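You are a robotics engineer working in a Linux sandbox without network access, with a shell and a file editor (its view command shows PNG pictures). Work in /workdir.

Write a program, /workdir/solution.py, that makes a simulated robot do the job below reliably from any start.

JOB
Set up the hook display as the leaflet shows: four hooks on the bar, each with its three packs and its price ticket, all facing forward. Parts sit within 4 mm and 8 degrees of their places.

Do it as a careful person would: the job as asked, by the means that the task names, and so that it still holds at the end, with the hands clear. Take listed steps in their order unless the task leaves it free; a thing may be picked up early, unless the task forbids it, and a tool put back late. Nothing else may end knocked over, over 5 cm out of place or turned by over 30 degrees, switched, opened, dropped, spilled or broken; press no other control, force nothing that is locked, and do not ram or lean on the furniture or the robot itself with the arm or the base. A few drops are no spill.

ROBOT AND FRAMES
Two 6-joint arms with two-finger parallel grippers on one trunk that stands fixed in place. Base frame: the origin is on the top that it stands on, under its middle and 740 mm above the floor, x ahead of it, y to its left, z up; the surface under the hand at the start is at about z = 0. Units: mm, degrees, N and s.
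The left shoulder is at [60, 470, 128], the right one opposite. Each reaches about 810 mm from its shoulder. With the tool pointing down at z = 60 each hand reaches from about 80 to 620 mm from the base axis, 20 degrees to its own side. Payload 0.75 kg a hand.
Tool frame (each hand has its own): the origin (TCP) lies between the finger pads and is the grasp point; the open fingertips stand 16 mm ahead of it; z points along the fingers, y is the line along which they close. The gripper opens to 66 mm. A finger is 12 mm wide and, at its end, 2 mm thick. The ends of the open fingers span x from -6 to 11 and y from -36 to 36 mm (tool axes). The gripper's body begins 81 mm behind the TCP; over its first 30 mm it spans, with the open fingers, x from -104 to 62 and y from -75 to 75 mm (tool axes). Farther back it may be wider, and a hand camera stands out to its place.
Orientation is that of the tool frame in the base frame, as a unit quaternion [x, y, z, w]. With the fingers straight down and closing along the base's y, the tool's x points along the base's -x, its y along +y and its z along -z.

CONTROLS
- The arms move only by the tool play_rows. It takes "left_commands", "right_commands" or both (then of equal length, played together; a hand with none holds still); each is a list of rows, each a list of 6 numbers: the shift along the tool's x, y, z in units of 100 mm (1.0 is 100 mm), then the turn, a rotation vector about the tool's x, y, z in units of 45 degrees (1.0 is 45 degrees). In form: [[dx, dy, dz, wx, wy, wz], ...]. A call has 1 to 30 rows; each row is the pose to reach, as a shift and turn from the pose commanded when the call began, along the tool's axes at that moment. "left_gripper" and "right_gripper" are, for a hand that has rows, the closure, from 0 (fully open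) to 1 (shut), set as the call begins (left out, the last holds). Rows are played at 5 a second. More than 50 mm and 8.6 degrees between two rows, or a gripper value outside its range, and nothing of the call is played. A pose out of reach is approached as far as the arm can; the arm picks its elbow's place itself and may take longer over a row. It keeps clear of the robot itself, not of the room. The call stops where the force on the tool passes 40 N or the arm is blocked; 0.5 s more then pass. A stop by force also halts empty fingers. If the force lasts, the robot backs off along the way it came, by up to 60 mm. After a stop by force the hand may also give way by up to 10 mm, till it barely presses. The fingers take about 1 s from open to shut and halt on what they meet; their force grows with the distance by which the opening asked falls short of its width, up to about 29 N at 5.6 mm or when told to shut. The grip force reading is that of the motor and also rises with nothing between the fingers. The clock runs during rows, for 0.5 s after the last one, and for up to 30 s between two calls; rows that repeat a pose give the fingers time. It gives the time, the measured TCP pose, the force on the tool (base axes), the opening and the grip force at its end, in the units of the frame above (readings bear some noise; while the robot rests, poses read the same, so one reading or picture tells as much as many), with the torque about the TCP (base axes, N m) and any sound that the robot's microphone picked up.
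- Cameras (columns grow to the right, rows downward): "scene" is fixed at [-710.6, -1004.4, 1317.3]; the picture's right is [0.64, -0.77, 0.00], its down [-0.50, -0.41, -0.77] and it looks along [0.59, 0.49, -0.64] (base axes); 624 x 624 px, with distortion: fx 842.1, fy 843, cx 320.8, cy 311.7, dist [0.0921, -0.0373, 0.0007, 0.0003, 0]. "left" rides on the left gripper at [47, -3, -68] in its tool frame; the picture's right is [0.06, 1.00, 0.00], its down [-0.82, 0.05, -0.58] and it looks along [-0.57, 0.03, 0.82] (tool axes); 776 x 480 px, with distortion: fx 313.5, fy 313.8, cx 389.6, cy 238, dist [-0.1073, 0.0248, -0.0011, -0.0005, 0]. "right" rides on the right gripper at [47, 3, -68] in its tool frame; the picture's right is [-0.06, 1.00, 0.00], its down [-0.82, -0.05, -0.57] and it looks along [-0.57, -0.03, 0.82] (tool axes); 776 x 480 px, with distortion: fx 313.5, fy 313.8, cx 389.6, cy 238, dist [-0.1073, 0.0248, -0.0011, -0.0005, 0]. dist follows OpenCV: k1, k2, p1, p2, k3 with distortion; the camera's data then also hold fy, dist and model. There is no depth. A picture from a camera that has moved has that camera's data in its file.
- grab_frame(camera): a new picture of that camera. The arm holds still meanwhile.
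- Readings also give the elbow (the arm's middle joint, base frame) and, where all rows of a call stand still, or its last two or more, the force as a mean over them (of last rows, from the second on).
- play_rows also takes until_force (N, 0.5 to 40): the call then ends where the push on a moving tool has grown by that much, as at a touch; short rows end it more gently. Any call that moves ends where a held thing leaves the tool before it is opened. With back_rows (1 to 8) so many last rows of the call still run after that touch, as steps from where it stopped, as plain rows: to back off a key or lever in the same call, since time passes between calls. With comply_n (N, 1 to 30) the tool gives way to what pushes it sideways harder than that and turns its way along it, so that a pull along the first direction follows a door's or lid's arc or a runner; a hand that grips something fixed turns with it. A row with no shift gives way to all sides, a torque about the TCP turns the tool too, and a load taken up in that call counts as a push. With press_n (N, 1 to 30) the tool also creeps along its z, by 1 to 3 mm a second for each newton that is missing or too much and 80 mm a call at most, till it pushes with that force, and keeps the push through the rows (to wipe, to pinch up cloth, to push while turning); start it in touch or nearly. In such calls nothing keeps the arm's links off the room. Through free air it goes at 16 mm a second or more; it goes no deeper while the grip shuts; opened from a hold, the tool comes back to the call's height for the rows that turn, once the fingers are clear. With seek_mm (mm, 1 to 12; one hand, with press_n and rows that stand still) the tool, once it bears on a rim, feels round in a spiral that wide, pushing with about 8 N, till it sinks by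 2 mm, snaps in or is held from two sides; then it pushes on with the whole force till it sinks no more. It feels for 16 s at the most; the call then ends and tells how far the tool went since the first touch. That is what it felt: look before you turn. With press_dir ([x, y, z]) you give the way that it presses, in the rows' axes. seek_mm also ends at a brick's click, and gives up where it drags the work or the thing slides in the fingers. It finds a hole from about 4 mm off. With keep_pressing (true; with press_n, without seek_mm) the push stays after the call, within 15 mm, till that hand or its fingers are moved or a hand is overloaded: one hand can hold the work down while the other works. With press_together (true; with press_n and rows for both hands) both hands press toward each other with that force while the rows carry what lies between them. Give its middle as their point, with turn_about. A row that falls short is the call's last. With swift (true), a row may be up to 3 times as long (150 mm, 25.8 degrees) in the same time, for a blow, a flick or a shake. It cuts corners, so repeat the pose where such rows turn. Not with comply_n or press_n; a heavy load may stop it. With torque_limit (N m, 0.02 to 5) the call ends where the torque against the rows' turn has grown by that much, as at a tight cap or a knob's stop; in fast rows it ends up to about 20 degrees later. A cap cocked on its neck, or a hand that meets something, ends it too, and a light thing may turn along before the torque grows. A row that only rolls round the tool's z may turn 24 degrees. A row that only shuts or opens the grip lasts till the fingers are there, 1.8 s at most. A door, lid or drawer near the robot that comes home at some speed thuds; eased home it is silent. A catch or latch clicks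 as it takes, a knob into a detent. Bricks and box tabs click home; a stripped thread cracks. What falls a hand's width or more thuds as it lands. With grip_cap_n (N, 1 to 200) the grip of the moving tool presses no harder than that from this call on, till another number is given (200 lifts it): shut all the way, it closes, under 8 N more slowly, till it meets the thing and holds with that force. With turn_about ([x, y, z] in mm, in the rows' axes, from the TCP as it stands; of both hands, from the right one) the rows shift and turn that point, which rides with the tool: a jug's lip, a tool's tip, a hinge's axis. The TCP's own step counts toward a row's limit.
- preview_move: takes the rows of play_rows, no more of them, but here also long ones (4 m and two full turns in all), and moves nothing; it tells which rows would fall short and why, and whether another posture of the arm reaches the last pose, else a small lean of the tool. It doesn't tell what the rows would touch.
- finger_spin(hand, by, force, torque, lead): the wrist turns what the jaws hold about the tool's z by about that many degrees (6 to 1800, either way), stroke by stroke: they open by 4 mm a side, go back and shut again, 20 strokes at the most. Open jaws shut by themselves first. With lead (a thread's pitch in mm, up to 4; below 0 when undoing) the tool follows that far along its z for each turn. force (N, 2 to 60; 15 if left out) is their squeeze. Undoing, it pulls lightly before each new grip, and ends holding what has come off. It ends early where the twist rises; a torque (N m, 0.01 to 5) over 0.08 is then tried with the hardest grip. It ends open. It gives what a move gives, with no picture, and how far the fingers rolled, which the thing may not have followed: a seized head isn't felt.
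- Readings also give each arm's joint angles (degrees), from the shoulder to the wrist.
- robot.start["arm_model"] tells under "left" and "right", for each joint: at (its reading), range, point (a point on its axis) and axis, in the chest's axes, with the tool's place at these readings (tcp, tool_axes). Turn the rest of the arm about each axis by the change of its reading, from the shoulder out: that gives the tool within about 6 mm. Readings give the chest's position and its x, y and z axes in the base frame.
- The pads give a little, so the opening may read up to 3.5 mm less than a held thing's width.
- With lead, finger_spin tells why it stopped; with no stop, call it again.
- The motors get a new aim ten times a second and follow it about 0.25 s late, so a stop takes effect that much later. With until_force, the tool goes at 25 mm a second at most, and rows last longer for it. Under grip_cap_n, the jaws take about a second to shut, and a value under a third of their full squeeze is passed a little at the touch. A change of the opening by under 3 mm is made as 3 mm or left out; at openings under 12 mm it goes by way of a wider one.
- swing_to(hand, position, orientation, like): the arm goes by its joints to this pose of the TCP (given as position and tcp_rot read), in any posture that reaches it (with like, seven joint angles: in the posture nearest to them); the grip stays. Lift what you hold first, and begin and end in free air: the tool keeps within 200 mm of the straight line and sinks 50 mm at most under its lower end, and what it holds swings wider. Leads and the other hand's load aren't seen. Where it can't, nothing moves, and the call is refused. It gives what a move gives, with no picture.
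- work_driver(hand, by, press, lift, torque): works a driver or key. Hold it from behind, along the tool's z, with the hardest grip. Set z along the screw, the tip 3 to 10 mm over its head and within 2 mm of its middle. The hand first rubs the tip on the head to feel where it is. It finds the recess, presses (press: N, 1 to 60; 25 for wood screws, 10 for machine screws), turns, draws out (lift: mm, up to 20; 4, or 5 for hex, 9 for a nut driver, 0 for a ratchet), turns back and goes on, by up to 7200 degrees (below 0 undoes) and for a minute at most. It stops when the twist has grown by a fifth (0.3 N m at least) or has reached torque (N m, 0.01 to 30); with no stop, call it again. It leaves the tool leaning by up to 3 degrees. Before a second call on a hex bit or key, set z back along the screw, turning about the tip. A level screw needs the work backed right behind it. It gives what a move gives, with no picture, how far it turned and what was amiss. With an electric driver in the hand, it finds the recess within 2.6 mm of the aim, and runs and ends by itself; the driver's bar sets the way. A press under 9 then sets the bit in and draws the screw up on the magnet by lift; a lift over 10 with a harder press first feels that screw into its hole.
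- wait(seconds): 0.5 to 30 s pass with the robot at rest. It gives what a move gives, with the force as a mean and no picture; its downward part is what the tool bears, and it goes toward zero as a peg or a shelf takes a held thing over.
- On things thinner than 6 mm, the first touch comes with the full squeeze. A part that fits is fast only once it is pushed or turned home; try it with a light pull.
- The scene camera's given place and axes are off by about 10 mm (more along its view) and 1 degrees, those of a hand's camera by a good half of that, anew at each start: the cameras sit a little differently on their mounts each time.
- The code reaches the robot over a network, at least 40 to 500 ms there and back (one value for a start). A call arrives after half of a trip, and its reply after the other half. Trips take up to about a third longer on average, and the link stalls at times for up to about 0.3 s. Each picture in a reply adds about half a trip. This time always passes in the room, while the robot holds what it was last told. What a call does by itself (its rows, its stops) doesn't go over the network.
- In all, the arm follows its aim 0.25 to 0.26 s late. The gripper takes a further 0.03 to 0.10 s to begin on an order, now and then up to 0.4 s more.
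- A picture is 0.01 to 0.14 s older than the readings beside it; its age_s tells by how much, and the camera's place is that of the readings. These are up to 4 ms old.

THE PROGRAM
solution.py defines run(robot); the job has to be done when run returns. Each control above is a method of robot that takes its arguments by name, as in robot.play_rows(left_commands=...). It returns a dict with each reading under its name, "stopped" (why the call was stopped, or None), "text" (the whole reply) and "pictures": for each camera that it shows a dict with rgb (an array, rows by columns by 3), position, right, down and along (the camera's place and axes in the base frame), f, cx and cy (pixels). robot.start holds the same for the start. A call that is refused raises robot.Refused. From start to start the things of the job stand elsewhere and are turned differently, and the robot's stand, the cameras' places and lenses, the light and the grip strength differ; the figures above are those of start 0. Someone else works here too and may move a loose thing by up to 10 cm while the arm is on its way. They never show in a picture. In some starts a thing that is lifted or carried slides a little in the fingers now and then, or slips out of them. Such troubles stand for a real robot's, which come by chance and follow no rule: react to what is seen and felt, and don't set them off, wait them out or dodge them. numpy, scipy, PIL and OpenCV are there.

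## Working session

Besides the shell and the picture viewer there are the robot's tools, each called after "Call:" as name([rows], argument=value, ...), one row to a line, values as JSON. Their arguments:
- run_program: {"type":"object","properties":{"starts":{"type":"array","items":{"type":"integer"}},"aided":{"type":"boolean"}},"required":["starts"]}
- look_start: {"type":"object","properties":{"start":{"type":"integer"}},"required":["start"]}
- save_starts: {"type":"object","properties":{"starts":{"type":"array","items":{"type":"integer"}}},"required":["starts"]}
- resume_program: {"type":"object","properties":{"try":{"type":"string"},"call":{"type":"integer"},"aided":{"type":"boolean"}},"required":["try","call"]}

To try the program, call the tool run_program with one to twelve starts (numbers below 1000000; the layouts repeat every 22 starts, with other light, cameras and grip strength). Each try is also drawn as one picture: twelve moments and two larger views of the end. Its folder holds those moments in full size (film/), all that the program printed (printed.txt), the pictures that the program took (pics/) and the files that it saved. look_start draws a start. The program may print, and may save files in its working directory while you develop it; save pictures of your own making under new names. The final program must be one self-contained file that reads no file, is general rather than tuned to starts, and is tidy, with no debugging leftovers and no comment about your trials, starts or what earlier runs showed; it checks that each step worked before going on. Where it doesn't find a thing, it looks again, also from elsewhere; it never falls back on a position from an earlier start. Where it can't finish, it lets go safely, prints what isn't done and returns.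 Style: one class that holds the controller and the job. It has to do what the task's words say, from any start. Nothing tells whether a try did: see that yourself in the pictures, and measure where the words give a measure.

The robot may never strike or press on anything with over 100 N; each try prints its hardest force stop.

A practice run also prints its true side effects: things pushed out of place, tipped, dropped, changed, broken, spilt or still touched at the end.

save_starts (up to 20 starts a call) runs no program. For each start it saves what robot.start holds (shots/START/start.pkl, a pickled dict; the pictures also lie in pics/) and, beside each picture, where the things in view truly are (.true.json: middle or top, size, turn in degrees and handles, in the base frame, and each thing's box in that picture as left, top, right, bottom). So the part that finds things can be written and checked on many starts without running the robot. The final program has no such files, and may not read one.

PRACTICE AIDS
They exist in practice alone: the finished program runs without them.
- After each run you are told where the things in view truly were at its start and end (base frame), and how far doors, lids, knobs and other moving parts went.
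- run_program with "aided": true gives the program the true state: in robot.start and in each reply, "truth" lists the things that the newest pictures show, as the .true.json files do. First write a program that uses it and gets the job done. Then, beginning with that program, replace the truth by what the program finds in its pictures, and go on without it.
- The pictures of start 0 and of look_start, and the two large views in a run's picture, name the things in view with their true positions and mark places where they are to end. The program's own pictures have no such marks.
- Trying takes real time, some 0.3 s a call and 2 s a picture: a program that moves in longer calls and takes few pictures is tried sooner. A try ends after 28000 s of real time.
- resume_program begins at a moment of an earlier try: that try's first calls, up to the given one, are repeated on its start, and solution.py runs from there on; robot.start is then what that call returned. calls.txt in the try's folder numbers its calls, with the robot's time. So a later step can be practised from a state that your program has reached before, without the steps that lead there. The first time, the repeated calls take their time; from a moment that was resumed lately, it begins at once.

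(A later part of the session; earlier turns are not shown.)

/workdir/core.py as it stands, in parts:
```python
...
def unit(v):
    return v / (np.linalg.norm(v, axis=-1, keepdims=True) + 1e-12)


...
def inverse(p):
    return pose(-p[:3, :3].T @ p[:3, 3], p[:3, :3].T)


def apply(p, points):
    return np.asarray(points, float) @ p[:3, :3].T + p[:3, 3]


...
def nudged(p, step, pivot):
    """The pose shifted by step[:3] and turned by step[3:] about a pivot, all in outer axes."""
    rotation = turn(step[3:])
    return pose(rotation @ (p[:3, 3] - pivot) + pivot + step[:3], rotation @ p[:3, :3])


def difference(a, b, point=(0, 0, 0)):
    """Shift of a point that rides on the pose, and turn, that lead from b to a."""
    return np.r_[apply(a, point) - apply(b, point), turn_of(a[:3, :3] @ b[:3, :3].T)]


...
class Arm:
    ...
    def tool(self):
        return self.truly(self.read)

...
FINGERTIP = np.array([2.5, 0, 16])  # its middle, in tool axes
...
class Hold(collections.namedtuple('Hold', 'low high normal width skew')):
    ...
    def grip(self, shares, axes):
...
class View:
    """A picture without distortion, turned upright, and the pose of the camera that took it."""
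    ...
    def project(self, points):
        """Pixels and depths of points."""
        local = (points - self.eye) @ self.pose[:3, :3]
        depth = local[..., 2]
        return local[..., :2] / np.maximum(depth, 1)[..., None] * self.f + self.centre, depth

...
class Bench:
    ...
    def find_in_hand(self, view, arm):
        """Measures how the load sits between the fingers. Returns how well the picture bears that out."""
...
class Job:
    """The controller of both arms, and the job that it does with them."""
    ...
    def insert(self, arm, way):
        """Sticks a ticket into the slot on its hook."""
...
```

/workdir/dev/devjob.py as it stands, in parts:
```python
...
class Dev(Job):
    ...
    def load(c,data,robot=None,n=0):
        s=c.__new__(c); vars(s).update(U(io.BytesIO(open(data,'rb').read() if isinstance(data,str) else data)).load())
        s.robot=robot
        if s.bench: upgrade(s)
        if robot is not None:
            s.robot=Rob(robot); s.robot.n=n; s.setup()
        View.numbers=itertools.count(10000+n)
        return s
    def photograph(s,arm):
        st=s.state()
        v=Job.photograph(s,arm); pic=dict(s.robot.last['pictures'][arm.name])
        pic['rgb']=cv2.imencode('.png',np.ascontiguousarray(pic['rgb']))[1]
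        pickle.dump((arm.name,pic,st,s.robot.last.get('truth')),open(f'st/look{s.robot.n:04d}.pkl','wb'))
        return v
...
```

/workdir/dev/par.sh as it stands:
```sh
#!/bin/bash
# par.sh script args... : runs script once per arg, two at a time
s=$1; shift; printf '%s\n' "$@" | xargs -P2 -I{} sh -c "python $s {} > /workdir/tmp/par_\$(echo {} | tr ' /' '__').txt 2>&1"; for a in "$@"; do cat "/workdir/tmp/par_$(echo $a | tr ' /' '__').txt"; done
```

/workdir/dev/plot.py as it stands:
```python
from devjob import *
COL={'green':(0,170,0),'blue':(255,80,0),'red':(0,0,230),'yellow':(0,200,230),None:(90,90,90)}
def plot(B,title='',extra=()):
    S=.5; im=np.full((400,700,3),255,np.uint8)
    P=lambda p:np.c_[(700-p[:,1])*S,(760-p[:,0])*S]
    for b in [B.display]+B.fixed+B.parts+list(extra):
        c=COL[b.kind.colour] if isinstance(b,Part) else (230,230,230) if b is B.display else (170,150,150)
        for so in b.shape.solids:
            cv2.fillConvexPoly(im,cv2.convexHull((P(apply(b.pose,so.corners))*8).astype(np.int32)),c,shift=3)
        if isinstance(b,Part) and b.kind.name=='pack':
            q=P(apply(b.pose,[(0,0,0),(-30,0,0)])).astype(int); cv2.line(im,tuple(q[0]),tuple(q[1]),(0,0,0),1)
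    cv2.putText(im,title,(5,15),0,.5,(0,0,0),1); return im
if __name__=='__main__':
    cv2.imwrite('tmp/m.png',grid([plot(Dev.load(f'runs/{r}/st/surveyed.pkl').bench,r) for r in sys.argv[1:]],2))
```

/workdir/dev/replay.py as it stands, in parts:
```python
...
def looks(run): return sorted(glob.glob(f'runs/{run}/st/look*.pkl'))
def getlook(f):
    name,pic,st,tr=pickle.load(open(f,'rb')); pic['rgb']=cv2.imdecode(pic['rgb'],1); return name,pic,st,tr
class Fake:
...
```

View /workdir/tmp/m.png

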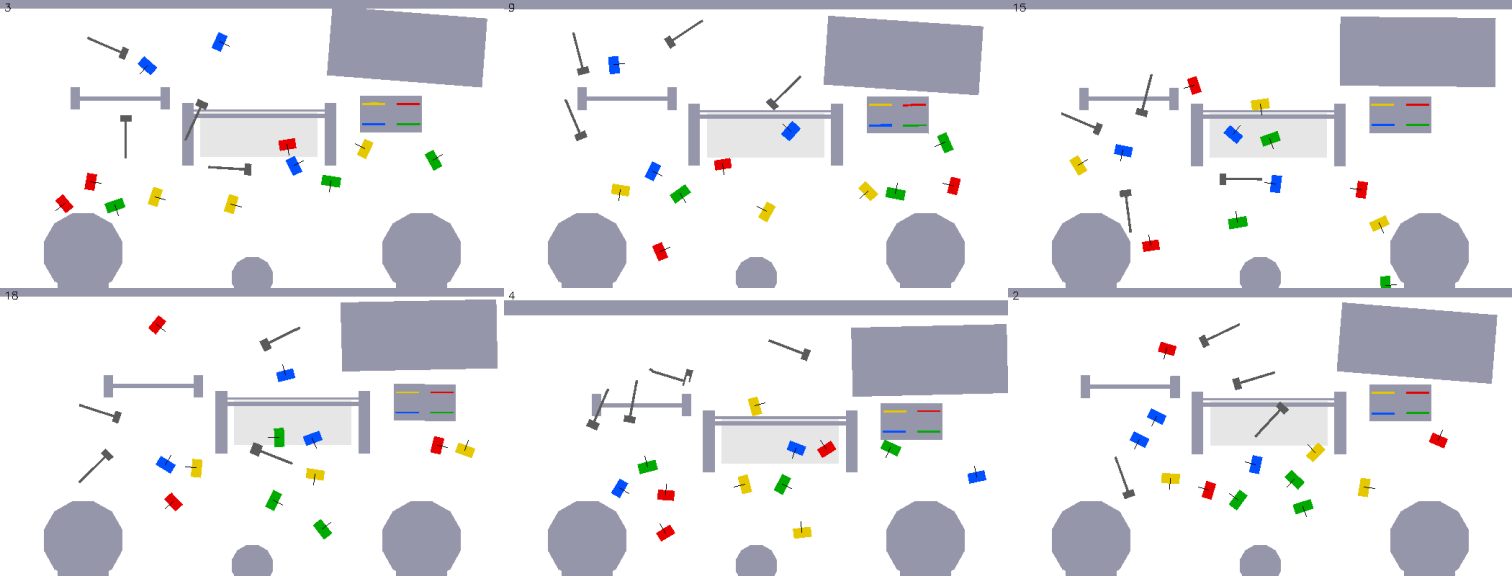

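```bash
cd /workdir && f(){ sed -n "$2p" runs/$1/log.txt | cut -c1-170 | sed 's/ r[0-9]* c[0-9]*//'; echo; }; f 018_start0 42,52; f 018_start30 69,78; f 018_start30 120,129; f 018_start30 425,520
```

```text
[59 t153]   settle(1.6) [ 1.2 -0.2 -0.4  0.2 -0.1  0.1] -> [ 1.2 -0.2 -0.4  0.2 -0.1  0.1] in 0
[62 t156] look right 0.2s loc=1 [-0.1  0.5 -0.  -0.  -0.1 -0. ] unseen=28 inhand=[ 0.5 -0.2  0.9  0.5  0.2 -0.1] w=46.7
[62 t156]   took yellow pack w 46.7
[64 t164] REPLY stopped in row 5 (right hand): the held thing left the tool; the commanded pose is now the measured one ['heard: thud', 'stopped in row 5 (right hand): th
[64 t164] SETBACK a yellow pack slipped out of the right hand
[66 t168] look right 0.8s loc=1 [ 0.6  0.7 -0.2 -0.3  0.2 -0.1] unseen=105
[68 t171] look right 0.8s loc=1 [ 0.4 -0.4  0.3  0.1 -0.  -0. ] unseen=53
[70 t175] look right 0.8s loc=1 [ 0.4 -0.   0.1 -0.1  0.1  0. ] unseen=32
[72 t180] look right 0.8s loc=1 [-0.5  0.2  0.4  0.   0.   0. ] unseen=23
[75 t188] look left 0.4s loc=1 [-0.4  0.1 -0.7  0.1  0.1 -0. ] unseen=16
[77 t192] look left 0.4s loc=1 [-0.1  1.  -0.1  0.2  0.2  0. ] unseen=13

[100 t253]   settle(1.6) [-0.9 -0.1 -1.3  0.3 -0.1 -0.5] -> [ 0.8  0.2 -0.6  0.2 -0.7  0.3] in 2
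[103 t257] look left 0.2s loc=1 [ 0.8 -0.7 -0.2 -0.  -0.1  0.5] unseen=28 inhand=[ 0.   0.4 -0.2  0.5  0.3 -0.3] w=44.9
[103 t257]   took blue pack w 44.9
[104 t260] REPLY stopped in row 6 (left hand): the held thing left the tool; the commanded pose is now the measured one ['heard: thud', 'stopped in row 6 (left hand): the
[104 t260] SETBACK a blue pack slipped out of the left hand
[107 t268] look right 1.4s loc=1 [-0.1 -0.  -0.5  0.   0.1  0. ] unseen=56
     + blue pack [297.2 139.   59.1] rest=0 yaw=13
[109 t272] look right 0.3s loc=1 [-0.2 -0.1  0.  -0.1 -0.1 -0.1] unseen=28
[109 t272] MOVE right blue pack [328.1 -43.7  61.5] -> [261.1 -15.4  91.7] cost 2.5 approach [ 0.  0. -1.] closing [-0. -1. -0.] plan 1.0s
[111 t276] look right 0.3s loc=1 [-0.4  1.5  0.5 -0.   0.  -0.1] unseen=28

[172 t377]   settle(1.6) [-0.2  0.1 -0.1 -0.2 -0.2 -0.1] -> [-0.2  0.1 -0.1 -0.2 -0.2 -0.1] in 0
[175 t380] look left 0.2s loc=1 [-0.2  0.4 -0.7 -0.2 -0.1 -0. ] unseen=28 inhand=[ 0.1 -0.1 -1.4 -0.5 -0.6  0.2] w=29.6
[175 t380]   took hook w 29.6
[177 t386] REPLY stopped in row 4 (left hand): the held thing left the tool; the commanded pose is now the measured one ['heard: thud', 'stopped in row 4 (left hand): the
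[177 t386] SETBACK a hook slipped out of the left hand
[179 t389] look left 3.6s loc=1 [ 0.3  0.2  0.5  0.1  0.2 -0.1] unseen=67
     + hook [355.4 -60.1  12.1] rest=1 yaw=20
[181 t395] look left 0.3s loc=1 [ 0.1  0.  -0.4 -0.1  0.   0.1] unseen=28
[181 t395] MOVE right hook [356.  -61.1  14.8] -> [ 311.9 -511.5   15. ] cost 7.1 approach [-0.1 -1.  -0.1] closing [ 0.  -0.1  1. ] plan 27.1s
[185 t433] look right 0.4s loc=1 [ 0.5  0.9 -0.1 -0.2  0.1 -0.2] unseen=28

[669 t1264] look left 0.2s loc=1 [ 0.   0.3 -0.3  0.1  0.  -0.1] unseen=28 inhand=[ 0.7 -0.  -0.6  0.4  0.3  0.1] w=42.8
[669 t1264]   took red pack w 42.8
[672 t1270] look left 0.2s loc=1 [-0.5  0.5  0.3 -0.2  0.1  0. ] unseen=28 inhand=[ 0.  -0.   0.   0.   0.1  0.1] w=42.8
[673 t1272]   settle(1.5) [-1.3 -1.3 -0.1  0.3  0.3 -0.1] -> [ 0.3 -0.8 -0.1  0.4 -0.1 -0.1] in 1
[674 t1274]   carry to [344.   43.8 173.4] miss [ 0.  -0.3  0.2] F=[-3.8  5.8 -2.1]
[675 t1275]   carry to [359.6  43.8 172.4] miss [ 0.4 -0.5  0.5] F=[-4.3  5.3 -2.2]
[676 t1275] look left 0.5s loc=1 [0.2 1.1 1.  0.  0.1 0.3] unseen=28 inhand=[ 0.2  0.1  0.2 -0.3  0.7 -0.3] w=42.8
[678 t1277]   settle(1.2) [-0.2 -1.4 -0.3  0.2  0.7 -0.6] -> [ 0.3 -0.7 -0.2  0.4  0.5  0. ] in 2
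[679 t1279]   carry to [359.6  43.8 166.6] miss [ 0.3 -0.3 -1.9] F=[-0.4  1.6  1.2]
[682 t1282] look left 0.3s loc=0  unseen=28
[682 t1282]   PUT red pack [359.5  44.1 131.9] err [-0.4 -0.6 -2.3 -1.   0.2  0.1] seen True | true lint sheet pack [354.0, 39.0, 132.0] yaw -90.0 tilt 1
[682 t1282] MOVE right green pack [ 213.2 -172.2   51.3] -> [ 211.1 -115.4   71.7] cost 1.4 approach [ 0.3  0.  -1. ] closing [0. 1. 0.] plan 0.9s
[686 t1294] look right 0.3s loc=1 [ 0.5 -0.6  0.7 -0.   0.2  0.1] unseen=28
[688 t1296] look right 0.2s loc=1 [ 0.8 -0.2 -1.   0.1  0.   0.1] unseen=28
[691 t1300]   settle(1.6) [-1.7  1.7 -0.5 -0.1 -0.1 -0. ] -> [-1.5 -0.3 -0.2 -0.5  0.2  0.1] in 2
[694 t1304] look right 0.2s loc=1 [ 0.6 -0.2  0.4 -0.1  0.2  0.1] unseen=28 inhand=[-2.   0.   1.   0.4  0.7  0.2] w=48.6
[694 t1304]   took green pack w 48.6
[696 t1308] look right 0.2s loc=1 [ 0.2  0.1 -0.1 -0.3  0.1  0.2] unseen=28 inhand=[ 1.1 -0.1  2.7  0.4 -1.   0.5] w=48.6
[697 t1310]   settle(2.5) [ 0.7 -0.4  0.3  0.2  0.1  0.3] -> [ 0.7 -0.4  0.3  0.2  0.1  0.3] in 0
[697 t1310]   carry to [ 211.1 -115.4   77.7] miss [ 0.7 -0.4  0.3] F=[0.  0.6 1.7]
[698 t1312]   carry to [ 211.1 -115.4   70.2] miss [ 0.4 -0.1 -0.8] F=[-0.9  1.6  5.5]
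[701 t1314] look right 0.2s loc=1 [-0.9 -1.2 -0.3  0.1 -0.1  0.1] unseen=28
[701 t1314]   PUT green pack [ 209.4 -115.6   51.4] err [-1.6 -0.2 -0.6 -0.2  0.1  0.5] seen True | true scourer pack [204.0, -119.0, 52.0] yaw -121.0 tilt 0
[701 t1314] MOVE left green pack [ 209.4 -115.6   51.4] -> green pack 3 cost 1.2 approach [ 0.3  0.  -1. ] closing [-0. -1. -0.] plan 0.3s
[705 t1327] look left 0.2s loc=1 [-0.5 -0.5  0.7 -0.1  0.  -0.1] unseen=28
[707 t1329] look left 0.1s loc=0  unseen=28
[708 t1331]   settle(1.6) [-0.2  0.2 -0.4  0.  -0.  -0.1] -> [-0.2  0.2 -0.4  0.  -0.  -0.1] in 0
[711 t1335] look left 0.1s loc=0  unseen=28 inhand=[ 0.5 -0.1 -0.2  0.1  3.4  0.3] w=48.6
[711 t1335]   took green pack w 48.6
[713 t1339] look left 0.2s loc=1 [-0.1  0.4 -0.2 -0.  -0.  -0.1] unseen=28 inhand=[-1.5  0.2  8.   0.1 -1.1 -0.2] w=48.6
[715 t1341] look left 0.2s loc=1 [-0.1 -0.1 -0.5  0.  -0.  -0. ] unseen=28 inhand=[0. 0. 0. 0. 0. 0.] w=48.6
[715 t1341]   settle(1.5) [ 0.8 -1.1  0.3  0.3  0.1  0. ] -> [ 0.8 -1.1  0.3  0.3  0.1  0. ] in 0
[716 t1344]   carry to [345.  223.6 172.5] miss [-0.   0.4 -0.2] F=[-2.1  2.2 -1.3]
[717 t1345]   carry to [360.5 223.6 171.6] miss [-0.  -0.4  0.6] F=[-2.3  2.2 -1.7]
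[718 t1345] look left 0.4s loc=1 [ 0.5 -0.1  0.1  0.  -0.   0.2] unseen=28 inhand=[ 0.  -0.   0.2  0.   0.3  0. ] w=48.6
[718 t1345]   settle(1.2) [-0.7 -0.3  0.4 -0.1  0.4 -0.2] -> [-0.7 -0.3  0.4 -0.1  0.4 -0.2] in 0
[719 t1347]   carry to [360.5 223.6 165.8] miss [-0.6  0.6 -0.2] F=[-0.5  0.   1.6]
[722 t1349] look left 0.3s loc=1 [-0.3  0.1  0.3 -0.   0.  -0. ] unseen=28
[722 t1349]   PUT green pack [361.6 223.  145.7] err [ 1.7 -1.6 -3.5 -0.6 -0.4  0.3] seen True | true scourer pack [356.0, 218.0, 147.0] yaw -90.0 tilt 0
[722 t1349] MOVE left yellow pack [530.9 173.9  56.8] -> [236.1  59.6  81.7] cost 1.5 approach [ 0.  0. -1.] closing [0. 1. 0.] plan 1.0s
[725 t1358] look left 0.2s loc=1 [-1.  -0.2 -0.6 -0.  -0.1 -0. ] unseen=28
[727 t1360] look left 0.2s loc=1 [-0.3 -1.3  1.   0.1 -0.2 -0.2] unseen=28
[729 t1363]   settle(1.6) [-1.   0.6 -7.6  0.4  0.4 -0.1] -> [-0.6 -0.7 -1.1  0.2  0.3 -0.2] in 1
[732 t1367] look left 0.2s loc=1 [ 0.2 -0.2 -0.   0.  -0.  -0. ] unseen=28 inhand=[ 0.9 -0.1  0.2  0.3  0.1  0.5] w=46.8
[732 t1367]   took yellow pack w 46.8
[734 t1377] REPLY stopped in row 20 (left hand): the held thing left the tool; the commanded pose is now the measured one ['stopped in row 20 (left hand): the held thing 
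[734 t1377] SETBACK a yellow pack slipped out of the left hand
[738 t1388] look right 0.4s loc=1 [-0.3 -0.1  0.5  0.1  0.2  0. ] unseen=47
     + yellow pack [243.2  58.   51.5] rest=0 yaw=-32
[740 t1391] look right 0.3s loc=1 [-0.1  0.4  0.6 -0.1  0.   0. ] unseen=28
[742 t1393] look right 0.3s loc=1 [-0.7  0.   0.7  0.1  0.1 -0.1] unseen=28
[744 t1395] look right 0.3s loc=1 [ 0.4  0.1 -0.5 -0.  -0.  -0. ] unseen=28
[746 t1398] look right 0.6s loc=1 [-0.   0.5 -0.3 -0.1 -0.1  0.1] unseen=28
[746 t1398] MOVE right yellow pack [242.1  51.5  56.5] -> yellow pack 3 cost 0.3 approach [ 0.3  0.  -1. ] closing [-0. -1. -0.] plan 0.3s
[748 t1403] look right 0.3s loc=1 [-0.2 -0.2  0.1 -0.   0.1 -0.1] unseen=28
[750 t1405] look right 0.2s loc=1 [-0.4 -1.   0.2  0.2  0.  -0. ] unseen=28
[752 t1407] look right 0.2s loc=1 [ 0.  -0.6 -0.   0.1 -0.  -0. ] unseen=28
[756 t1412]   settle(1.6) [ 3.1 -0.3  2.4  0.3 -0.6 -0.2] -> [ 1.1  0.1 -0.6  0.3  0.   0. ] in 3
[759 t1415] look right 0.2s loc=1 [-0.1  0.2 -0.3 -0.  -0.   0.1] unseen=28 inhand=[-0.1  0.1 -0.7 -0.4 -0.  -0.1] w=46.8
[759 t1415]   took yellow pack w 46.8
[761 t1419] look right 0.2s loc=1 [ 0.1  0.   0.2 -0.  -0.   0.1] unseen=28 inhand=[-0.2  0.1  0.2 -0.2  0.  -0.1] w=46.8
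[764 t1422]   settle(1.5) [-0.3 -0.3  2.2  0.2 -0.1 -0.4] -> [ 0.6  0.  -0.1  0.2 -0.4  0.1] in 3
[765 t1424]   carry to [344.6 -46.  172.7] miss [ 1.3 -0.8  1.6] F=[-2.9 -5.  -1.5]
[766 t1426]   carry to [360.1 -46.  171.7] miss [ 1.5 -0.3  1.8] F=[-3.7 -4.1 -2.2]
[767 t1426] look right 1.0s loc=1 [-0.6  0.1  0.2  0.1 -0.1 -0.1] unseen=92 inhand=[-0.  -0.  -0.1 -0.  -0.2 -0.1] w=46.8
     - yellow pack [389.9 -45.5 141.4]
[768 t1428]   settle(1.2) [ 1.9 -0.4  1.7  0.  -0.2  0. ] -> [-0.  -1.1 -0.1 -0.1  0.3 -0. ] in 1
[769 t1430]   carry to [360.1 -46.  165.9] miss [ 0.8 -0.3  0.4] F=[1.9 3.4 3.9]
[772 t1432] look right 1.6s loc=1 [ 0.2  0.4 -0.8 -0.1  0.1 -0.1] unseen=73
[772 t1432]   PUT yellow pack [359.4 -45.6 140.8] err [-0.6 -0.2 -3.4  0.1 -0.2  0.2] seen False | true display hook [384.0, -50.0, 196.0] yaw -90.0 tilt 2
[774 t1438] look right 0.2s loc=1 [-0.3 -0.3  0.1  0.1 -0.1  0.1] unseen=50
[776 t1441] look right 0.6s loc=1 [ 0.2  0.2  0.3 -0.   0.  -0.1] unseen=33
     + yellow pack [389.1 -44.8 141.3] rest=None yaw=-0
[778 t1445] look right 0.5s loc=1 [-0.1  0.1 -0.5 -0.1 -0.2  0. ] unseen=25
[781 t1454] look left 0.2s loc=1 [ 0.7  1.5  0.2 -0.1  0.2  0. ] unseen=18
[783 t1458] look left 0.2s loc=1 [ 1.  -0.4 -0.1 -0.1  0.1 -0. ] unseen=13
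[785 t1460] look left 0.2s loc=1 [-0.1 -0.3 -0.6 -0.   0.1  0. ] unseen=11
[788 t1468] look right 0.2s loc=1 [ 0.2 -0.  -0.3 -0.  -0.1 -0. ] unseen=8
[791 t1475] look left 0.3s loc=1 [-0.1  0.3  0.3  0.  -0.1 -0. ] unseen=6
[793 t1478] look left 0.2s loc=1 [ 0.6 -0.4  0.3  0.1  0.2  0.1] unseen=5
[795 t1482] look left 0.1s loc=0  unseen=4
[798 t1489] look left 0.3s loc=1 [ 0.8  0.8 -0.1 -0.1  0.  -0. ] unseen=3
[801 t1496] look left 0.1s loc=0  unseen=3
[805 t1507] look right 0.1s loc=0  unseen=3
[808 t1515] look right 0.3s loc=1 [-0.7  0.7  0.4 -0.  -0.1  0. ] unseen=2
[810 t1519] look right 0.3s loc=1 [ 0.1  0.  -0.6 -0.   0.   0. ] unseen=2
[810 t1519] MOVE right yellow pack [362.  -45.8 141.8] -> yellow pack 3 cost 2.7 approach [ 0.1  0.  -1. ] closing [0. 1. 0.] plan 0.5s
[812 t1524] look right 0.4s loc=1 [ 1.1 -0.1  0.2  0.1  0.1  0.1] unseen=28
[814 t1528] look right 0.4s loc=1 [ 0.1  0.8  0.8 -0.  -0.  -0.1] unseen=28
[816 t1530] look right 0.3s loc=1 [0.1 0.2 0.4 0.  0.  0. ] unseen=28
[818 t1532] look right 0.3s loc=1 [ 0.  -0.   0.1  0.   0.  -0. ] unseen=28
[818 t1532] SETBACK a yellow pack does not show clearly
[820 t1534] look right 1.0s loc=1 [-0.4 -0.3 -0.4  0.  -0.  -0.1] unseen=61
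[822 t1539] look right 0.5s loc=1 [ 0.2  0.5  0.3 -0.2 -0.1  0. ] unseen=36
     + yellow pack [361.1 -44.8 141.6] rest=None yaw=0
[824 t1542] look right 0.4s loc=1 [-0.7  0.9  0.6 -0.   0.2 -0.1] unseen=28
```

```bash
cd /workdir && cat dev/replay.py dev/mont.py; python dev/mont.py tmp/m.jpg 2 runs/018_start30/ov/0767.jpg runs/018_start30/ov/0772.jpg runs/018_start30/ov/0816.jpg $(ls runs/018_start5/ov/07*.jpg | sed -n 5p); grep -h "^     - " runs/018*/log.txt | awk '{print $2,$3}' | sort | uniq -c; grep -B1 "^     - " runs/018_start5/log.txt | cut -c1-100
```

```text
# replay.py run [from] [to] [-v] [-o]: runs the perception on saved looks in sequence
from devjob import *
import glob,json,re
def looks(run): return sorted(glob.glob(f'runs/{run}/st/look*.pkl'))
def getlook(f):
    name,pic,st,tr=pickle.load(open(f,'rb')); pic['rgb']=cv2.imdecode(pic['rgb'],1); return name,pic,st,tr
class Fake:
    n=0;t=0;last={}
    def grab_frame(s,camera): return {'pictures':{camera:s.pic}}
def truth0(run):
    s=int(run.split('start')[1])%22
    return pickle.load(open(f'shots/{s}/start.pkl','rb')),[t for t in json.load(open(f'shots/{s}/pics/000_scene.true.json'))]
def alltruth(run):
    T=[]
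    for f in looks(run):
        for t in pickle.load(open(f,'rb'))[3] or []:
            if not any(np.linalg.norm(np.subtract(t['centre'],u['centre']))<3 for u in T): T.append(t)
    return T
NAMES={'scourer pack':'green pack','rim block pack':'blue pack','lint sheet pack':'red pack','display hook':'hook'}
def compare(B,T,all=False):
    g=[t for t in T if t['name']=='green price ticket']
    off=np.array([g[0]['centre'][0]+23,g[0]['centre'][1]+413,0])-B.origin
    for p in B.parts:
        t=min(T,key=lambda t:np.linalg.norm(t['centre']-p.middle-off)); d=p.middle+off-t['centre']; y=wrap(bearing(p.pose[:3,0])-90-t['yaw'])
        if p.kind.colour=='yellow' and np.linalg.norm(d)>20: bad=p.unsure
        else: bad=np.linalg.norm(d[:2])>5 or abs(d[2])>6 or (abs(y)>5 and p.pose[2,2]>.9) or p.unsure or p.pose[2,2]<.997
        if bad or all: print('  ',p.kind,p.middle,'rest',B.rest_of(p),'front %.1f near %.0f doubt %.2f'%(p.front,p.nearest,p.doubt_left),'|',t['name'],d,round(y),t.get('tilt'))
def replay(run,a=0,b=99999,verbose=False,ov=False):
    j=None; t0=time.process_time(); done=None;k=0
    for f in looks(run):
        n=int(f[-8:-4])
        if not a<=n<=b: continue
        name,pic,st,tr=getlook(f); s=Dev.load(st,None,n)
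        if s.bench is None: last=(name,pic); continue
        if j is None:
            j=s; j.robot=Fake(); j.f=sys.stdout if verbose else open(os.devnull,'w'); j.t0=time.time()
            if a==0: j.bench=Bench(j.bench.origin,j.arms,j.dice)
        for x,y in zip(j.arms,s.arms): x.read,x.width=y.read,y.width
        j.robot.pic=pic; j.robot.n=n; j.robot.last={'pictures':{name:pic}}; k+=1
        arm=j.arms[name=='right']
        if ov or verbose:
            j.photograph=lambda arm:Job.photograph(j,arm); os.chdir('tmp'); os.makedirs('ov',exist_ok=True); j.look(arm); os.chdir('..')
        else: j.photograph=lambda arm:Job.photograph(j,arm); Job.look(j,arm)
        if done is None and not j.bench.missing() and not any(p.unsure for p in j.bench.parts): done=k
    print(run,'looks',k,'done after',done,'cpu %.0f'%(time.process_time()-t0),'missing',list(map(str,j.bench.missing())))
    return j
if __name__=='__main__':
    A=[x for x in sys.argv[1:] if x[0]!='-']
    j=replay(A[0],*map(int,A[1:]),verbose='-v' in sys.argv)
    compare(j.bench,alltruth(A[0]),'-a' in sys.argv)
    print('  ',[(n,b.pose[:2,3]-j.bench.origin[:2],round(bearing(b.pose[:3,0]),1).item(),j.bench.leeway[n][:2]) for n,b in j.bench.fixtures.items()])
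import sys,cv2,numpy as np
out,cols=sys.argv[1],int(sys.argv[2])
ims=[]
for p in sys.argv[3:]:
    im=cv2.imread(p).copy(); cv2.putText(im,p.split('/')[-1][:-4],(5,20),0,.6,(0,255,255),2); ims.append(im)
h=max(i.shape[0] for i in ims); w=max(i.shape[1] for i in ims)
ims=[cv2.copyMakeBorder(i,0,h-i.shape[0],0,w-i.shape[1],cv2.BORDER_CONSTANT) for i in ims]
while len(ims)%cols: ims.append(ims[0]*0)
cv2.imwrite(out,np.vstack([np.hstack(ims[i:i+cols]) for i in range(0,len(ims),cols)]))
      2 blue ticket
      2 green pack
      3 green ticket
      2 hook [
      1 hook [347.9
      1 hook [662.7
     17 yellow pack
      1 yellow ticket
     + yellow pack [ 220.8 -211.5   54.4] rest=0 yaw=-24
     - yellow ticket [ 469.6 -424.8   26.7]
     - hook [ 213.5 -241.3   20.6]
--
     + yellow ticket [ 470.2 -424.2   26.5] rest=None yaw=-0
     - green ticket [ 413.9 -520.5   26.6]
--
[34 t110 r134 c47] look right 3.7s loc=1 [ 0.3 -0.7  0.5 -0.   0.1  0.1] unseen=156
     - hook [ 171.8 -462.7   23.5]
--
[261 t526 r667 c85] look right 1.6s loc=1 [ 0.2  0.   0.  -0.1 -0.1 -0.1] unseen=75
     - yellow pack [ 412.9 -242.   141.7]
--
[311 t629 r782 c97] look left 1.5s loc=1 [-0.1 -0.4 -0.2 -0.  -0.  -0. ] unseen=64
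     - green pack [413.2  30.7 146.5]
--
[409 t811 r1004 c113] look right 1.1s loc=1 [ 0.1  0.7  0.6 -0.1 -0.1 -0.2] unseen=89 inhand=[ 0.   
     - yellow pack [ 413.  -242.5  139.4]
--
[719 t1318 r1654 c149] look right 1.5s loc=1 [ 0.1 -0.1 -0.5 -0.   0.1  0. ] unseen=83
     - yellow pack [ 413.1 -241.7  140.4]
```

View /workdir/tmp/m.jpg

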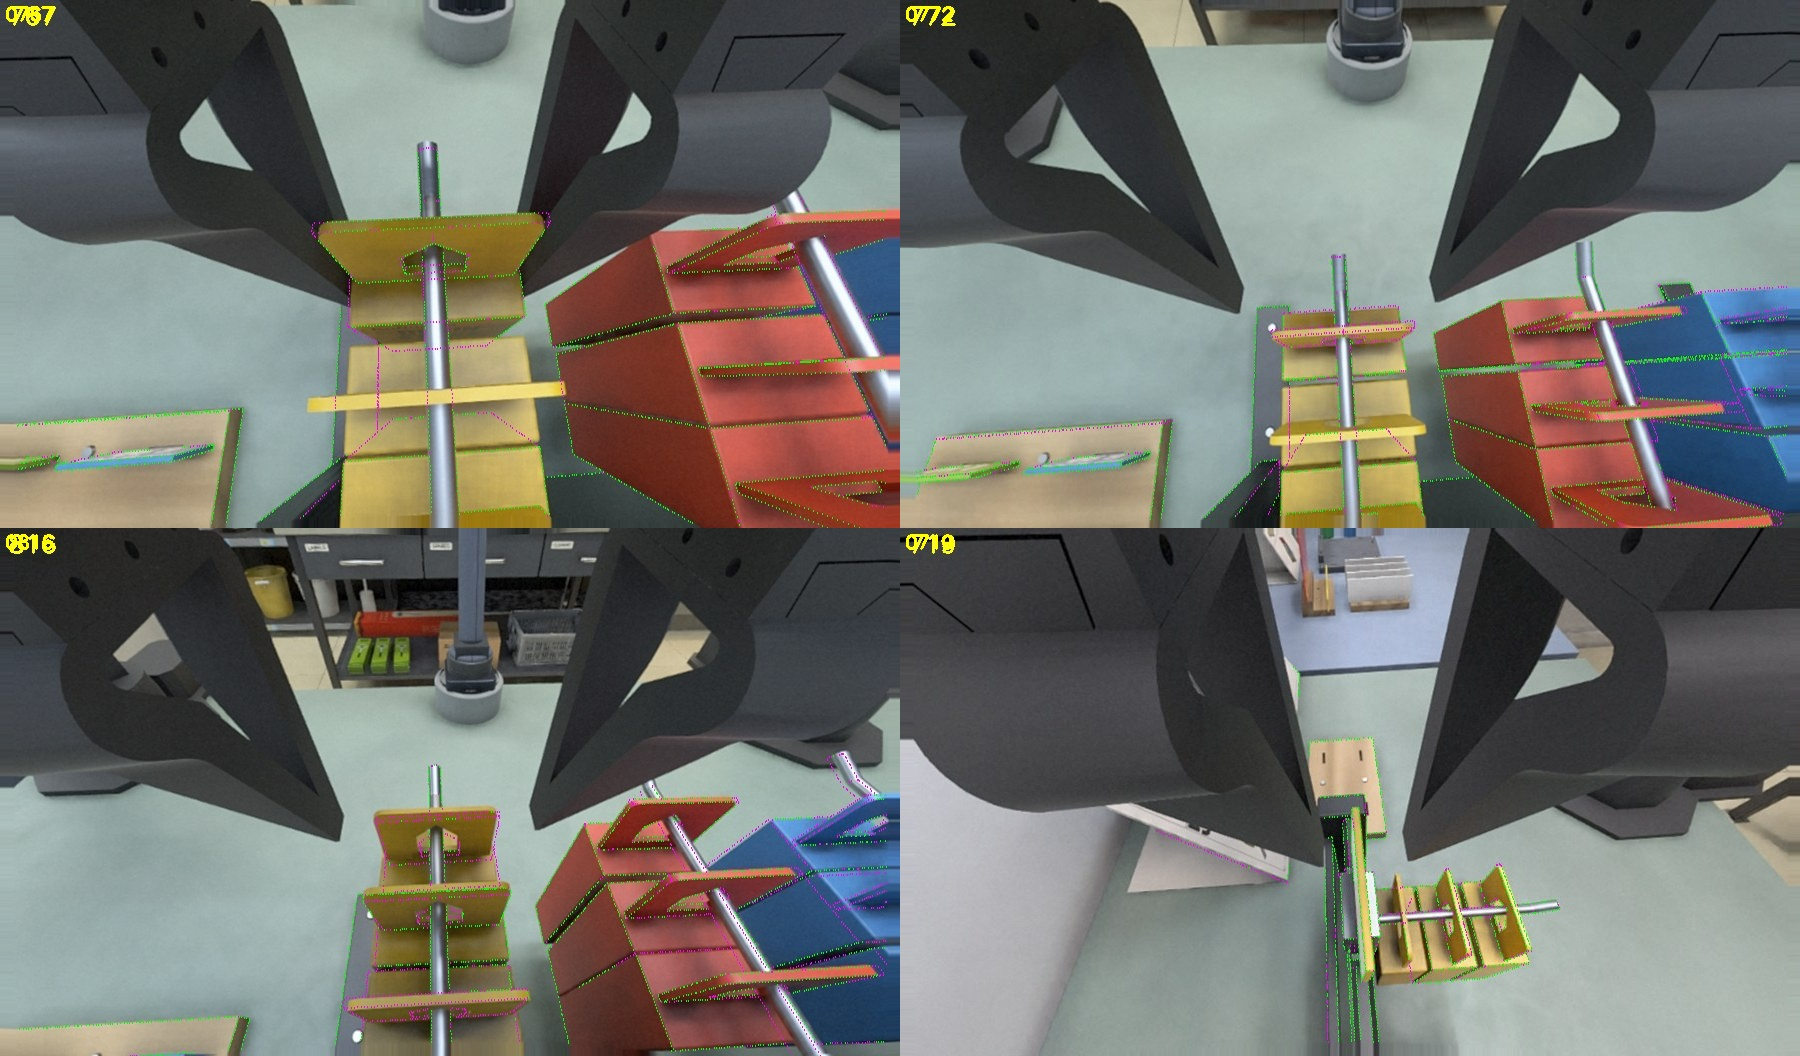

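```bash
cd /workdir && grep -h "PUT hook" runs/018*/log.txt | grep -v "\[.* 1[0-9]\.[0-9 ]\] err\|2[0-9]\.[0-9 ]\] err" | sed 's/.*err//' | cut -c1-100; python - <<'E'
import sys; sys.path.insert(0,'/workdir/dev')
from devjob import *
import glob
for r in sorted(glob.glob('runs/018*')):
    B=Dev.load(sorted(glob.glob(r+'/st/[0-9]*.pkl'))[-1]).bench
    print([difference(s.part.pose,s.nominal) for s in B.steps[0]])
from replay import *
for r,n,pts in (('018_start30',767,[(400,370),(480,370),(400,490),(500,490),(100,500),(150,430)]),('018_start5',719,[(500,390),(540,400),(420,230)])):
    name,pic,st,tr=getlook(f'runs/{r}/st/look{n:04d}.pkl'); v=View(pic); h=cv2.cvtColor(v.smooth/255,cv2.COLOR_RGB2HSV)
    print([ (h[y,x]*[1,100,100]).round().tolist() for x,y in pts])
E
python dev/why.py 18 2>&1 | cut -c1-250
```

```text
 [-0.  -0.3 -1.  -0.2 -0.5 -0.2] seen True | true display hook [385.0, 119.0, 197.0] yaw -90.0 tilt 
 [ 0.2 -1.3 -2.1  0.1 -2.   1. ] seen True | true display hook [384.0, 29.0, 197.0] yaw -90.0 tilt 2
 [-0.   0.4 -2.4  0.4 -1.5 -0.2] seen True | true display hook [385.0, -61.0, 197.0] yaw -90.0 tilt 
 [ 0.2  1.1 -3.   0.1 -2.  -0.1] seen True | true display hook [384.0, -149.0, 196.0] yaw -90.0 tilt
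 [ 0.2 -0.2 -3.  -0.  -1.9  0.1] seen True | true display hook [334.0, 70.0, 196.0] yaw -90.0 tilt 2
 [-0.1 -0.8 -2.3  0.  -2.4  0.2] seen True | true display hook [334.0, -21.0, 196.0] yaw -90.0 tilt 
 [ 0.6  0.2 -1.3 -0.1 -0.6 -0. ] seen True | true display hook [335.0, -110.0, 198.0] yaw -90.0 tilt
 [ 0.6 -0.4 -1.5 -0.1 -0.9  0.1] seen True | true display hook [335.0, -200.0, 197.0] yaw -90.0 tilt
 [-0.1 -0.8 -2.2 -0.2 -2.1 -0.2] seen True | true display hook [384.0, 129.0, 196.0] yaw -90.0 tilt 
 [ 0.6 -1.2 -0.9  0.2 -0.3  0.2] seen True | true display hook [385.0, 219.0, 198.0] yaw -90.0 tilt 
 [-0.1 -1.1 -2.1 -0.1 -2.2  0.8] seen True | true display hook [384.0, 40.0, 196.0] yaw -90.0 tilt 2
 [-0.4 -0.2 -1.9  0.1 -2.4 -0. ] seen True | true display hook [384.0, -50.0, 196.0] yaw -90.0 tilt 
 [-0.   0.  -2.9  0.1 -1.9  0.2] seen True | true display hook [384.0, -250.0, 196.0] yaw -90.0 tilt
 [ 0.2 -0.7 -2.1 -0.5 -0.9 -0. ] seen True | true display hook [385.0, 21.0, 197.0] yaw -90.0 tilt 1
 [ 0.  -0.  -2.7 -0.  -2.   0.1] seen True | true display hook [384.0, -160.0, 196.0] yaw -90.0 tilt
 [ 0.7  0.1 -1.8 -0.1 -1.2 -0.8] seen True | true display hook [385.0, -71.0, 197.0] yaw -90.0 tilt 
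[array([-0.5,  1. , -0.5, -0.5, -1.8,  0. ]), array([-0.4, -1. , -0.1, -0.2, -2.2, -0.1]), array([-1. ,  0.8, -3.4,  2.5, -0.7,  0.1]), array([-0.4,  0.7, -0.3,  0.1, -2. ,  0. ])]
[array([-1. , -0.3, -2.6, -1.7, -1.1,  0.6]), array([-0.8,  0.5, -2.6,  1.4, -1.3,  0.4]), array([-0.7,  0.5, -2.2,  0.8, -1.7, -0.5]), array([-0.6,  0.2, -1.9,  1.8, -1.7, -0.2])]
[array([-0.5, -2.4, -2.5,  0.3, -1.6,  0.4]), array([-0.3, -3.7, -3.7, -0. , -1.9,  0. ]), array([-0.8,  0.1, -2. , -1.5, -2. ,  0.4]), array([-0.7, -0.7, -2. , -3.3, -1.8, -0.6])]
[array([-0.7,  2.4,  0.9, -2.4, -1.1, -0.5]), array([-0.9, -0.9, -1.9, -3.3, -1.7, -0.8]), array([-0.3,  0.1, -1.1,  0.1, -1.8, -0. ]), array([-0.6, -0.5, -1.8, -0. , -1.6, -0. ])]
[[46.0, 43.0, 60.0], [45.0, 38.0, 66.0], [45.0, 60.0, 65.0], [45.0, 63.0, 70.0], [36.0, 36.0, 61.0], [39.0, 27.0, 66.0]]
[[32.0, 12.0, 41.0], [34.0, 52.0, 36.0], [32.0, 35.0, 77.0]]
== 18 [ 438.2 -112.4   -0. ] ['hook 2']
  hook [294.4 -56.7  12.8] 68 moves 0 way [[0.0, 0.0, 25.0]]
     left [('far', 115), ('held0-fing-table', 15), ('held-lim1', 10), ('ok', 9), ('held0-wrist-gHOOK', 5), ('held0-hand-table', 5), ('held0-hand-gHOOK', 2)]
     right [('far', 112), ('held0-hand-table', 12), ('held-lim1', 10), ('held0-fing-table', 8), ('held0-wrist-gHOOK', 4), ('ok', 3), ('held0-hand-syellow pack', 3)]
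   -> left [('far', 60), ('held0-hand-gSTAND', 2), ('held-lim2', 1), ('held0-hand-gHOOK', 1)]
   -> right [('far', 33), ('held0-fing-gSTAND', 14), ('ok', 13), ('open-lim2', 2), ('held-lim2', 1), ('held0-hand-gHOOK', 1)]
```

```bash
cd /workdir && ls runs/018_start28/ov | sed -n '/069/,/074/p' | tr '\n' ' '; python - <<'E'
import cv2,numpy as np,glob
fs=[f for f in sorted(glob.glob('runs/018_start28/ov/*.jpg')) if 695<int(f[-8:-4])<737]
fs=[fs[0],fs[1],fs[-2],fs[-1]]
ims=[cv2.resize(cv2.imread(f)[190:500,270:700],None,fx=2,fy=2,interpolation=cv2.INTER_CUBIC) for f in fs]
cv2.imwrite('tmp/m.jpg',np.vstack([np.hstack(ims[:2]),np.hstack(ims[2:])])); print(fs)
E
```

```text
0690.jpg 0697.jpg 0707.jpg 0710.jpg 0713.jpg 0717.jpg 0719.jpg 0726.jpg 0736.jpg 0739.jpg 0742.jpg ['runs/018_start28/ov/0697.jpg', 'runs/018_start28/ov/0707.jpg', 'runs/018_start28/ov/0726.jpg', 'runs/018_start28/ov/0736.jpg']
```

View /workdir/tmp/m.jpg

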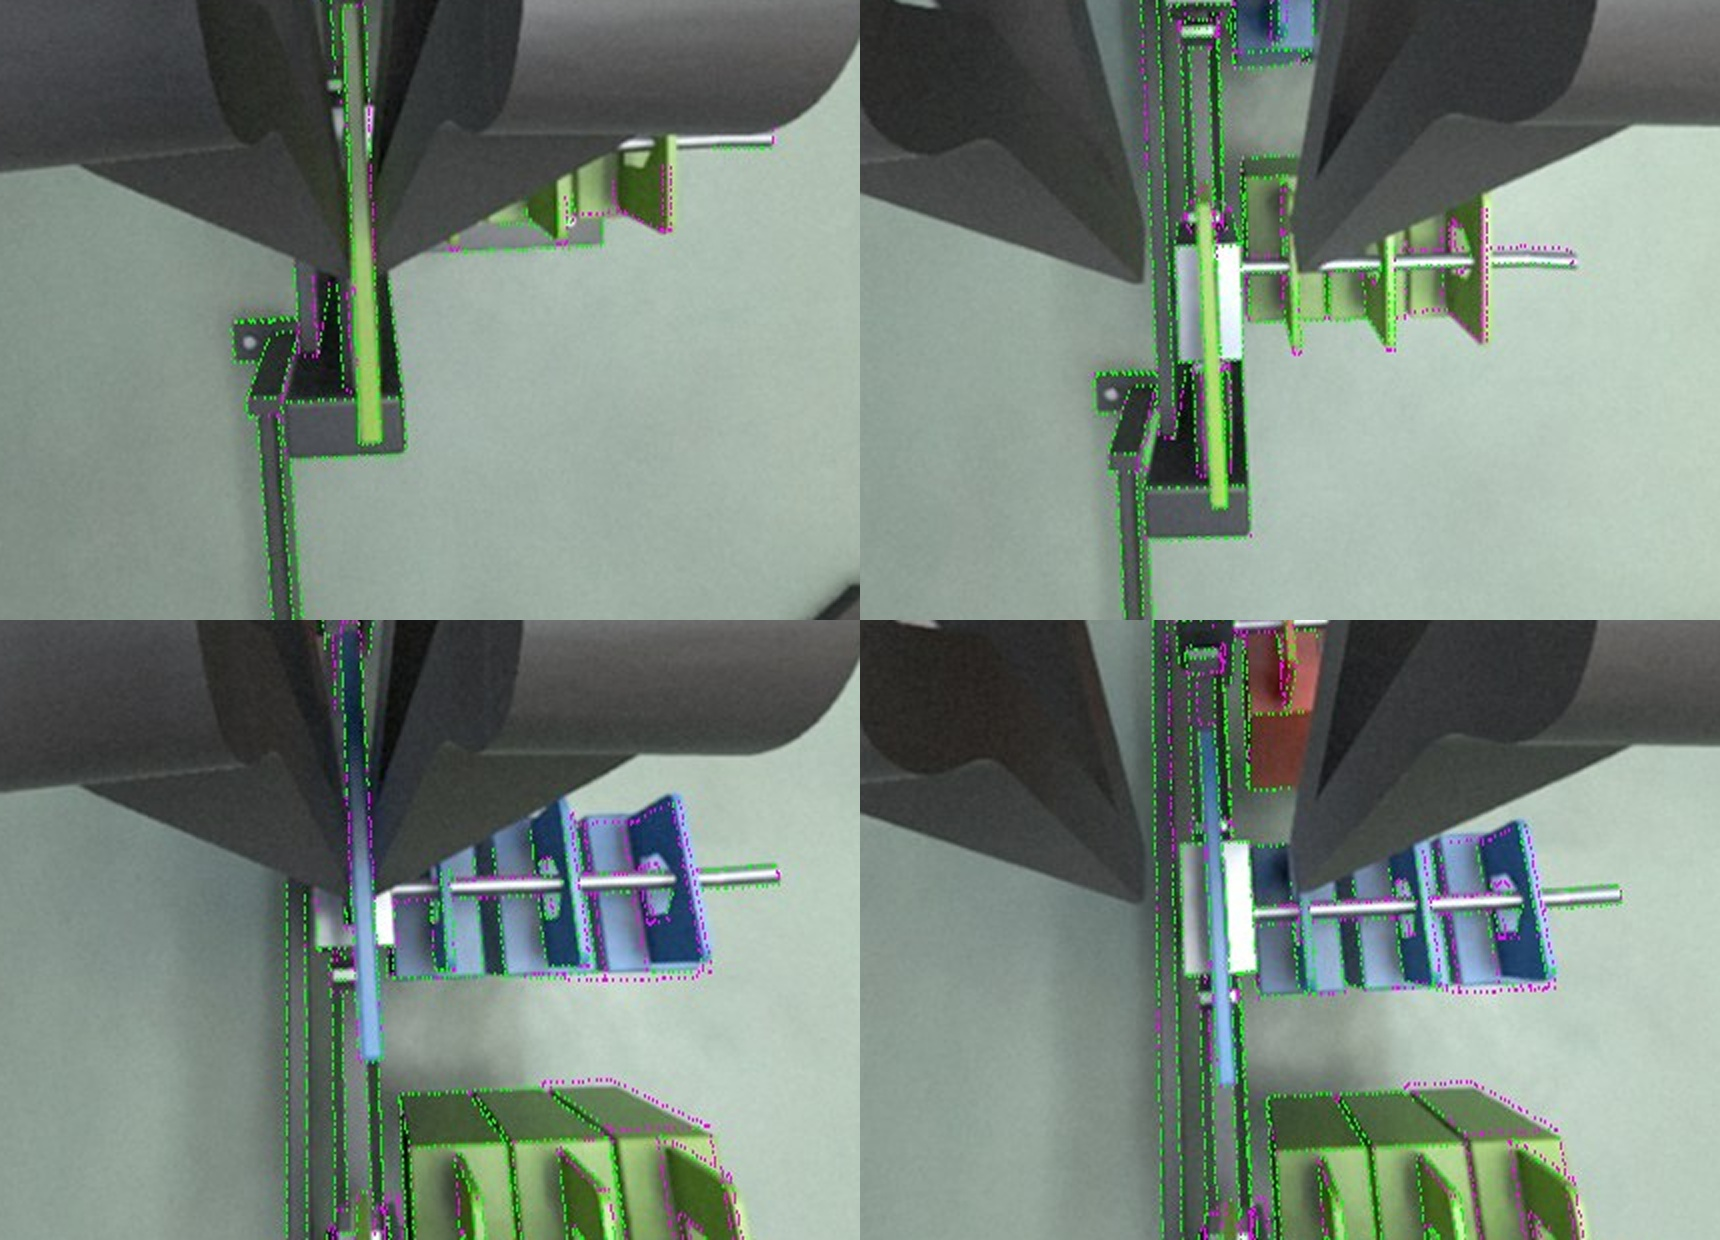

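```bash
cd /workdir && cat > dev/inhand.py <<'E'
# inhand.py kind runs: recovery of the in-hand pose from a wrong prior
from devjob import *
from replay import *
kind=sys.argv[1]; rng=np.random.default_rng(0); res=[]
for run in sorted(sum((glob.glob(f'runs/{r}*') for r in sys.argv[2:] or ['018']),[])):
    fs=[]
    for f in looks(run[5:]):
        name,_,st,_=pickle.load(open(f,'rb'))
        if b'Grip' not in st: continue
        s=Dev.load(st); arm=s.arms[name=='right']
        if arm.load and arm.load.kind.name==kind: fs.append(f)
    for f in fs[::max(len(fs)//9,1)]:
        name,pic,st,tr=getlook(f); s=Dev.load(st); arm=s.arms[name=='right']
        s.robot=Fake(); s.robot.pic=pic; v=Job.photograph(s,arm)
        m0=s.bench.find_in_hand(v,arm); ref=arm.grip.tool; pin=apply(ref,FINGERTIP-6*Z)
        for k in range(4):
            d=unit(-Z+rng.normal(size=3)*0.5); d-=ref[:3,1]*(d@ref[:3,1])
            size=(0.15,0.5,1,1)[k]
            arm.grip.tool=arm.grip.other=nudged(ref,np.r_[d*9*size,ref[:3,1]*rng.uniform(-12,12)*size],pin)
            m=s.bench.find_in_hand(v,arm); e=difference(inverse(arm.grip.tool),inverse(ref),{'ticket':(0,0,-13),'pack':(0,0,21),'hook':(0,0,-15)}[kind])
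            res.append((k,np.linalg.norm(e[:3]),np.linalg.norm(e[3:]),m0,m))
            if '-v' in sys.argv and res[-1][1]>2: print(f,k,e,round(m0,2),round(m,2))
r=np.array(res); np.set_printoptions(precision=2)
for k in range(3):
    q=r[np.minimum(r[:,0],2)==k]; print(kind,k,len(q),'mm',np.percentile(q[:,1],[50,75,90,100]),'deg',np.percentile(q[:,2],[50,90]),'match',np.percentile(q[:,3],[0,10,50]))
print('cpu',round(time.process_time()))
E
dev/par.sh dev/inhand.py ticket pack hook 2>&1 | tail -14
```

```text
ticket 0 53 mm [0.62 1.29 1.71 2.59] deg [0.45 1.99] match [0.66 0.77 0.9 ]
ticket 1 53 mm [2.73 3.51 4.15 5.35] deg [2.28 4.55] match [0.66 0.77 0.9 ]
ticket 2 106 mm [ 6.58  8.12 10.29 14.09] deg [ 6.43 10.68] match [0.66 0.77 0.9 ]
cpu 14
pack 0 42 mm [0.02 0.08 0.49 1.92] deg [0.04 0.78] match [0.29 0.71 0.84]
pack 1 42 mm [0.03 0.09 0.41 5.15] deg [0.05 0.68] match [0.29 0.71 0.84]
pack 2 84 mm [ 0.18  0.83  4.71 13.53] deg [0.23 3.  ] match [0.29 0.71 0.84]
cpu 15
hook 0 43 mm [0.02 0.06 0.09 1.02] deg [0.02 0.23] match [0.71 0.79 0.86]
hook 1 43 mm [0.08 0.15 0.28 1.25] deg [0.05 0.42] match [0.71 0.79 0.86]
hook 2 86 mm [0.16 0.29 0.46 8.06] deg [0.09 0.71] match [0.71 0.78 0.86]
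cpu 11
```

```bash
cd /workdir && python - <<'E'
import sys; sys.path.insert(0,'/workdir/dev')
from devjob import *
from replay import *
ims=[]
for run in ('018_start28','018_start30'):
  last=None
  for f in looks(run):
    name,_,st,_=pickle.load(open(f,'rb'))
    if b'Grip' not in st: continue
    s=Dev.load(st); arm=s.arms[name=='right']
    if arm.load and arm.load.kind.name=='ticket' and arm.tool[2,3]>250 and (arm.load.kind,name)!=last:
        last=(arm.load.kind,name)
        name,pic,st,tr=getlook(f); s.robot=Fake(); s.robot.pic=pic; v=Job.photograph(s,arm)
        im=np.clip(255*(v.rgb[:,:,::-1]/255.)**(1/1.5),0,255).astype(np.uint8)[:,385:505]
        im=cv2.resize(im,None,fx=1.6,fy=1.6,interpolation=cv2.INTER_CUBIC); v.pose=arm.grip.tool@arm.mount
        for p in v.project(arm.load.shape.corners)[0]: cv2.circle(im,tuple(((p-(385,0))*1.6).astype(int).tolist()),2,(0,0,255),-1)
        cv2.putText(im,str(arm.grip.tool[1,2].round(1))+' '+str(round(apply(arm.grip.tool,FINGERTIP-8*Z)[1])),(3,15),0,.5,(0,255,255),1); ims.append(im)
cv2.imwrite('tmp/m.jpg',np.hstack(ims[:9]))
E
```

```text
(no output)
```

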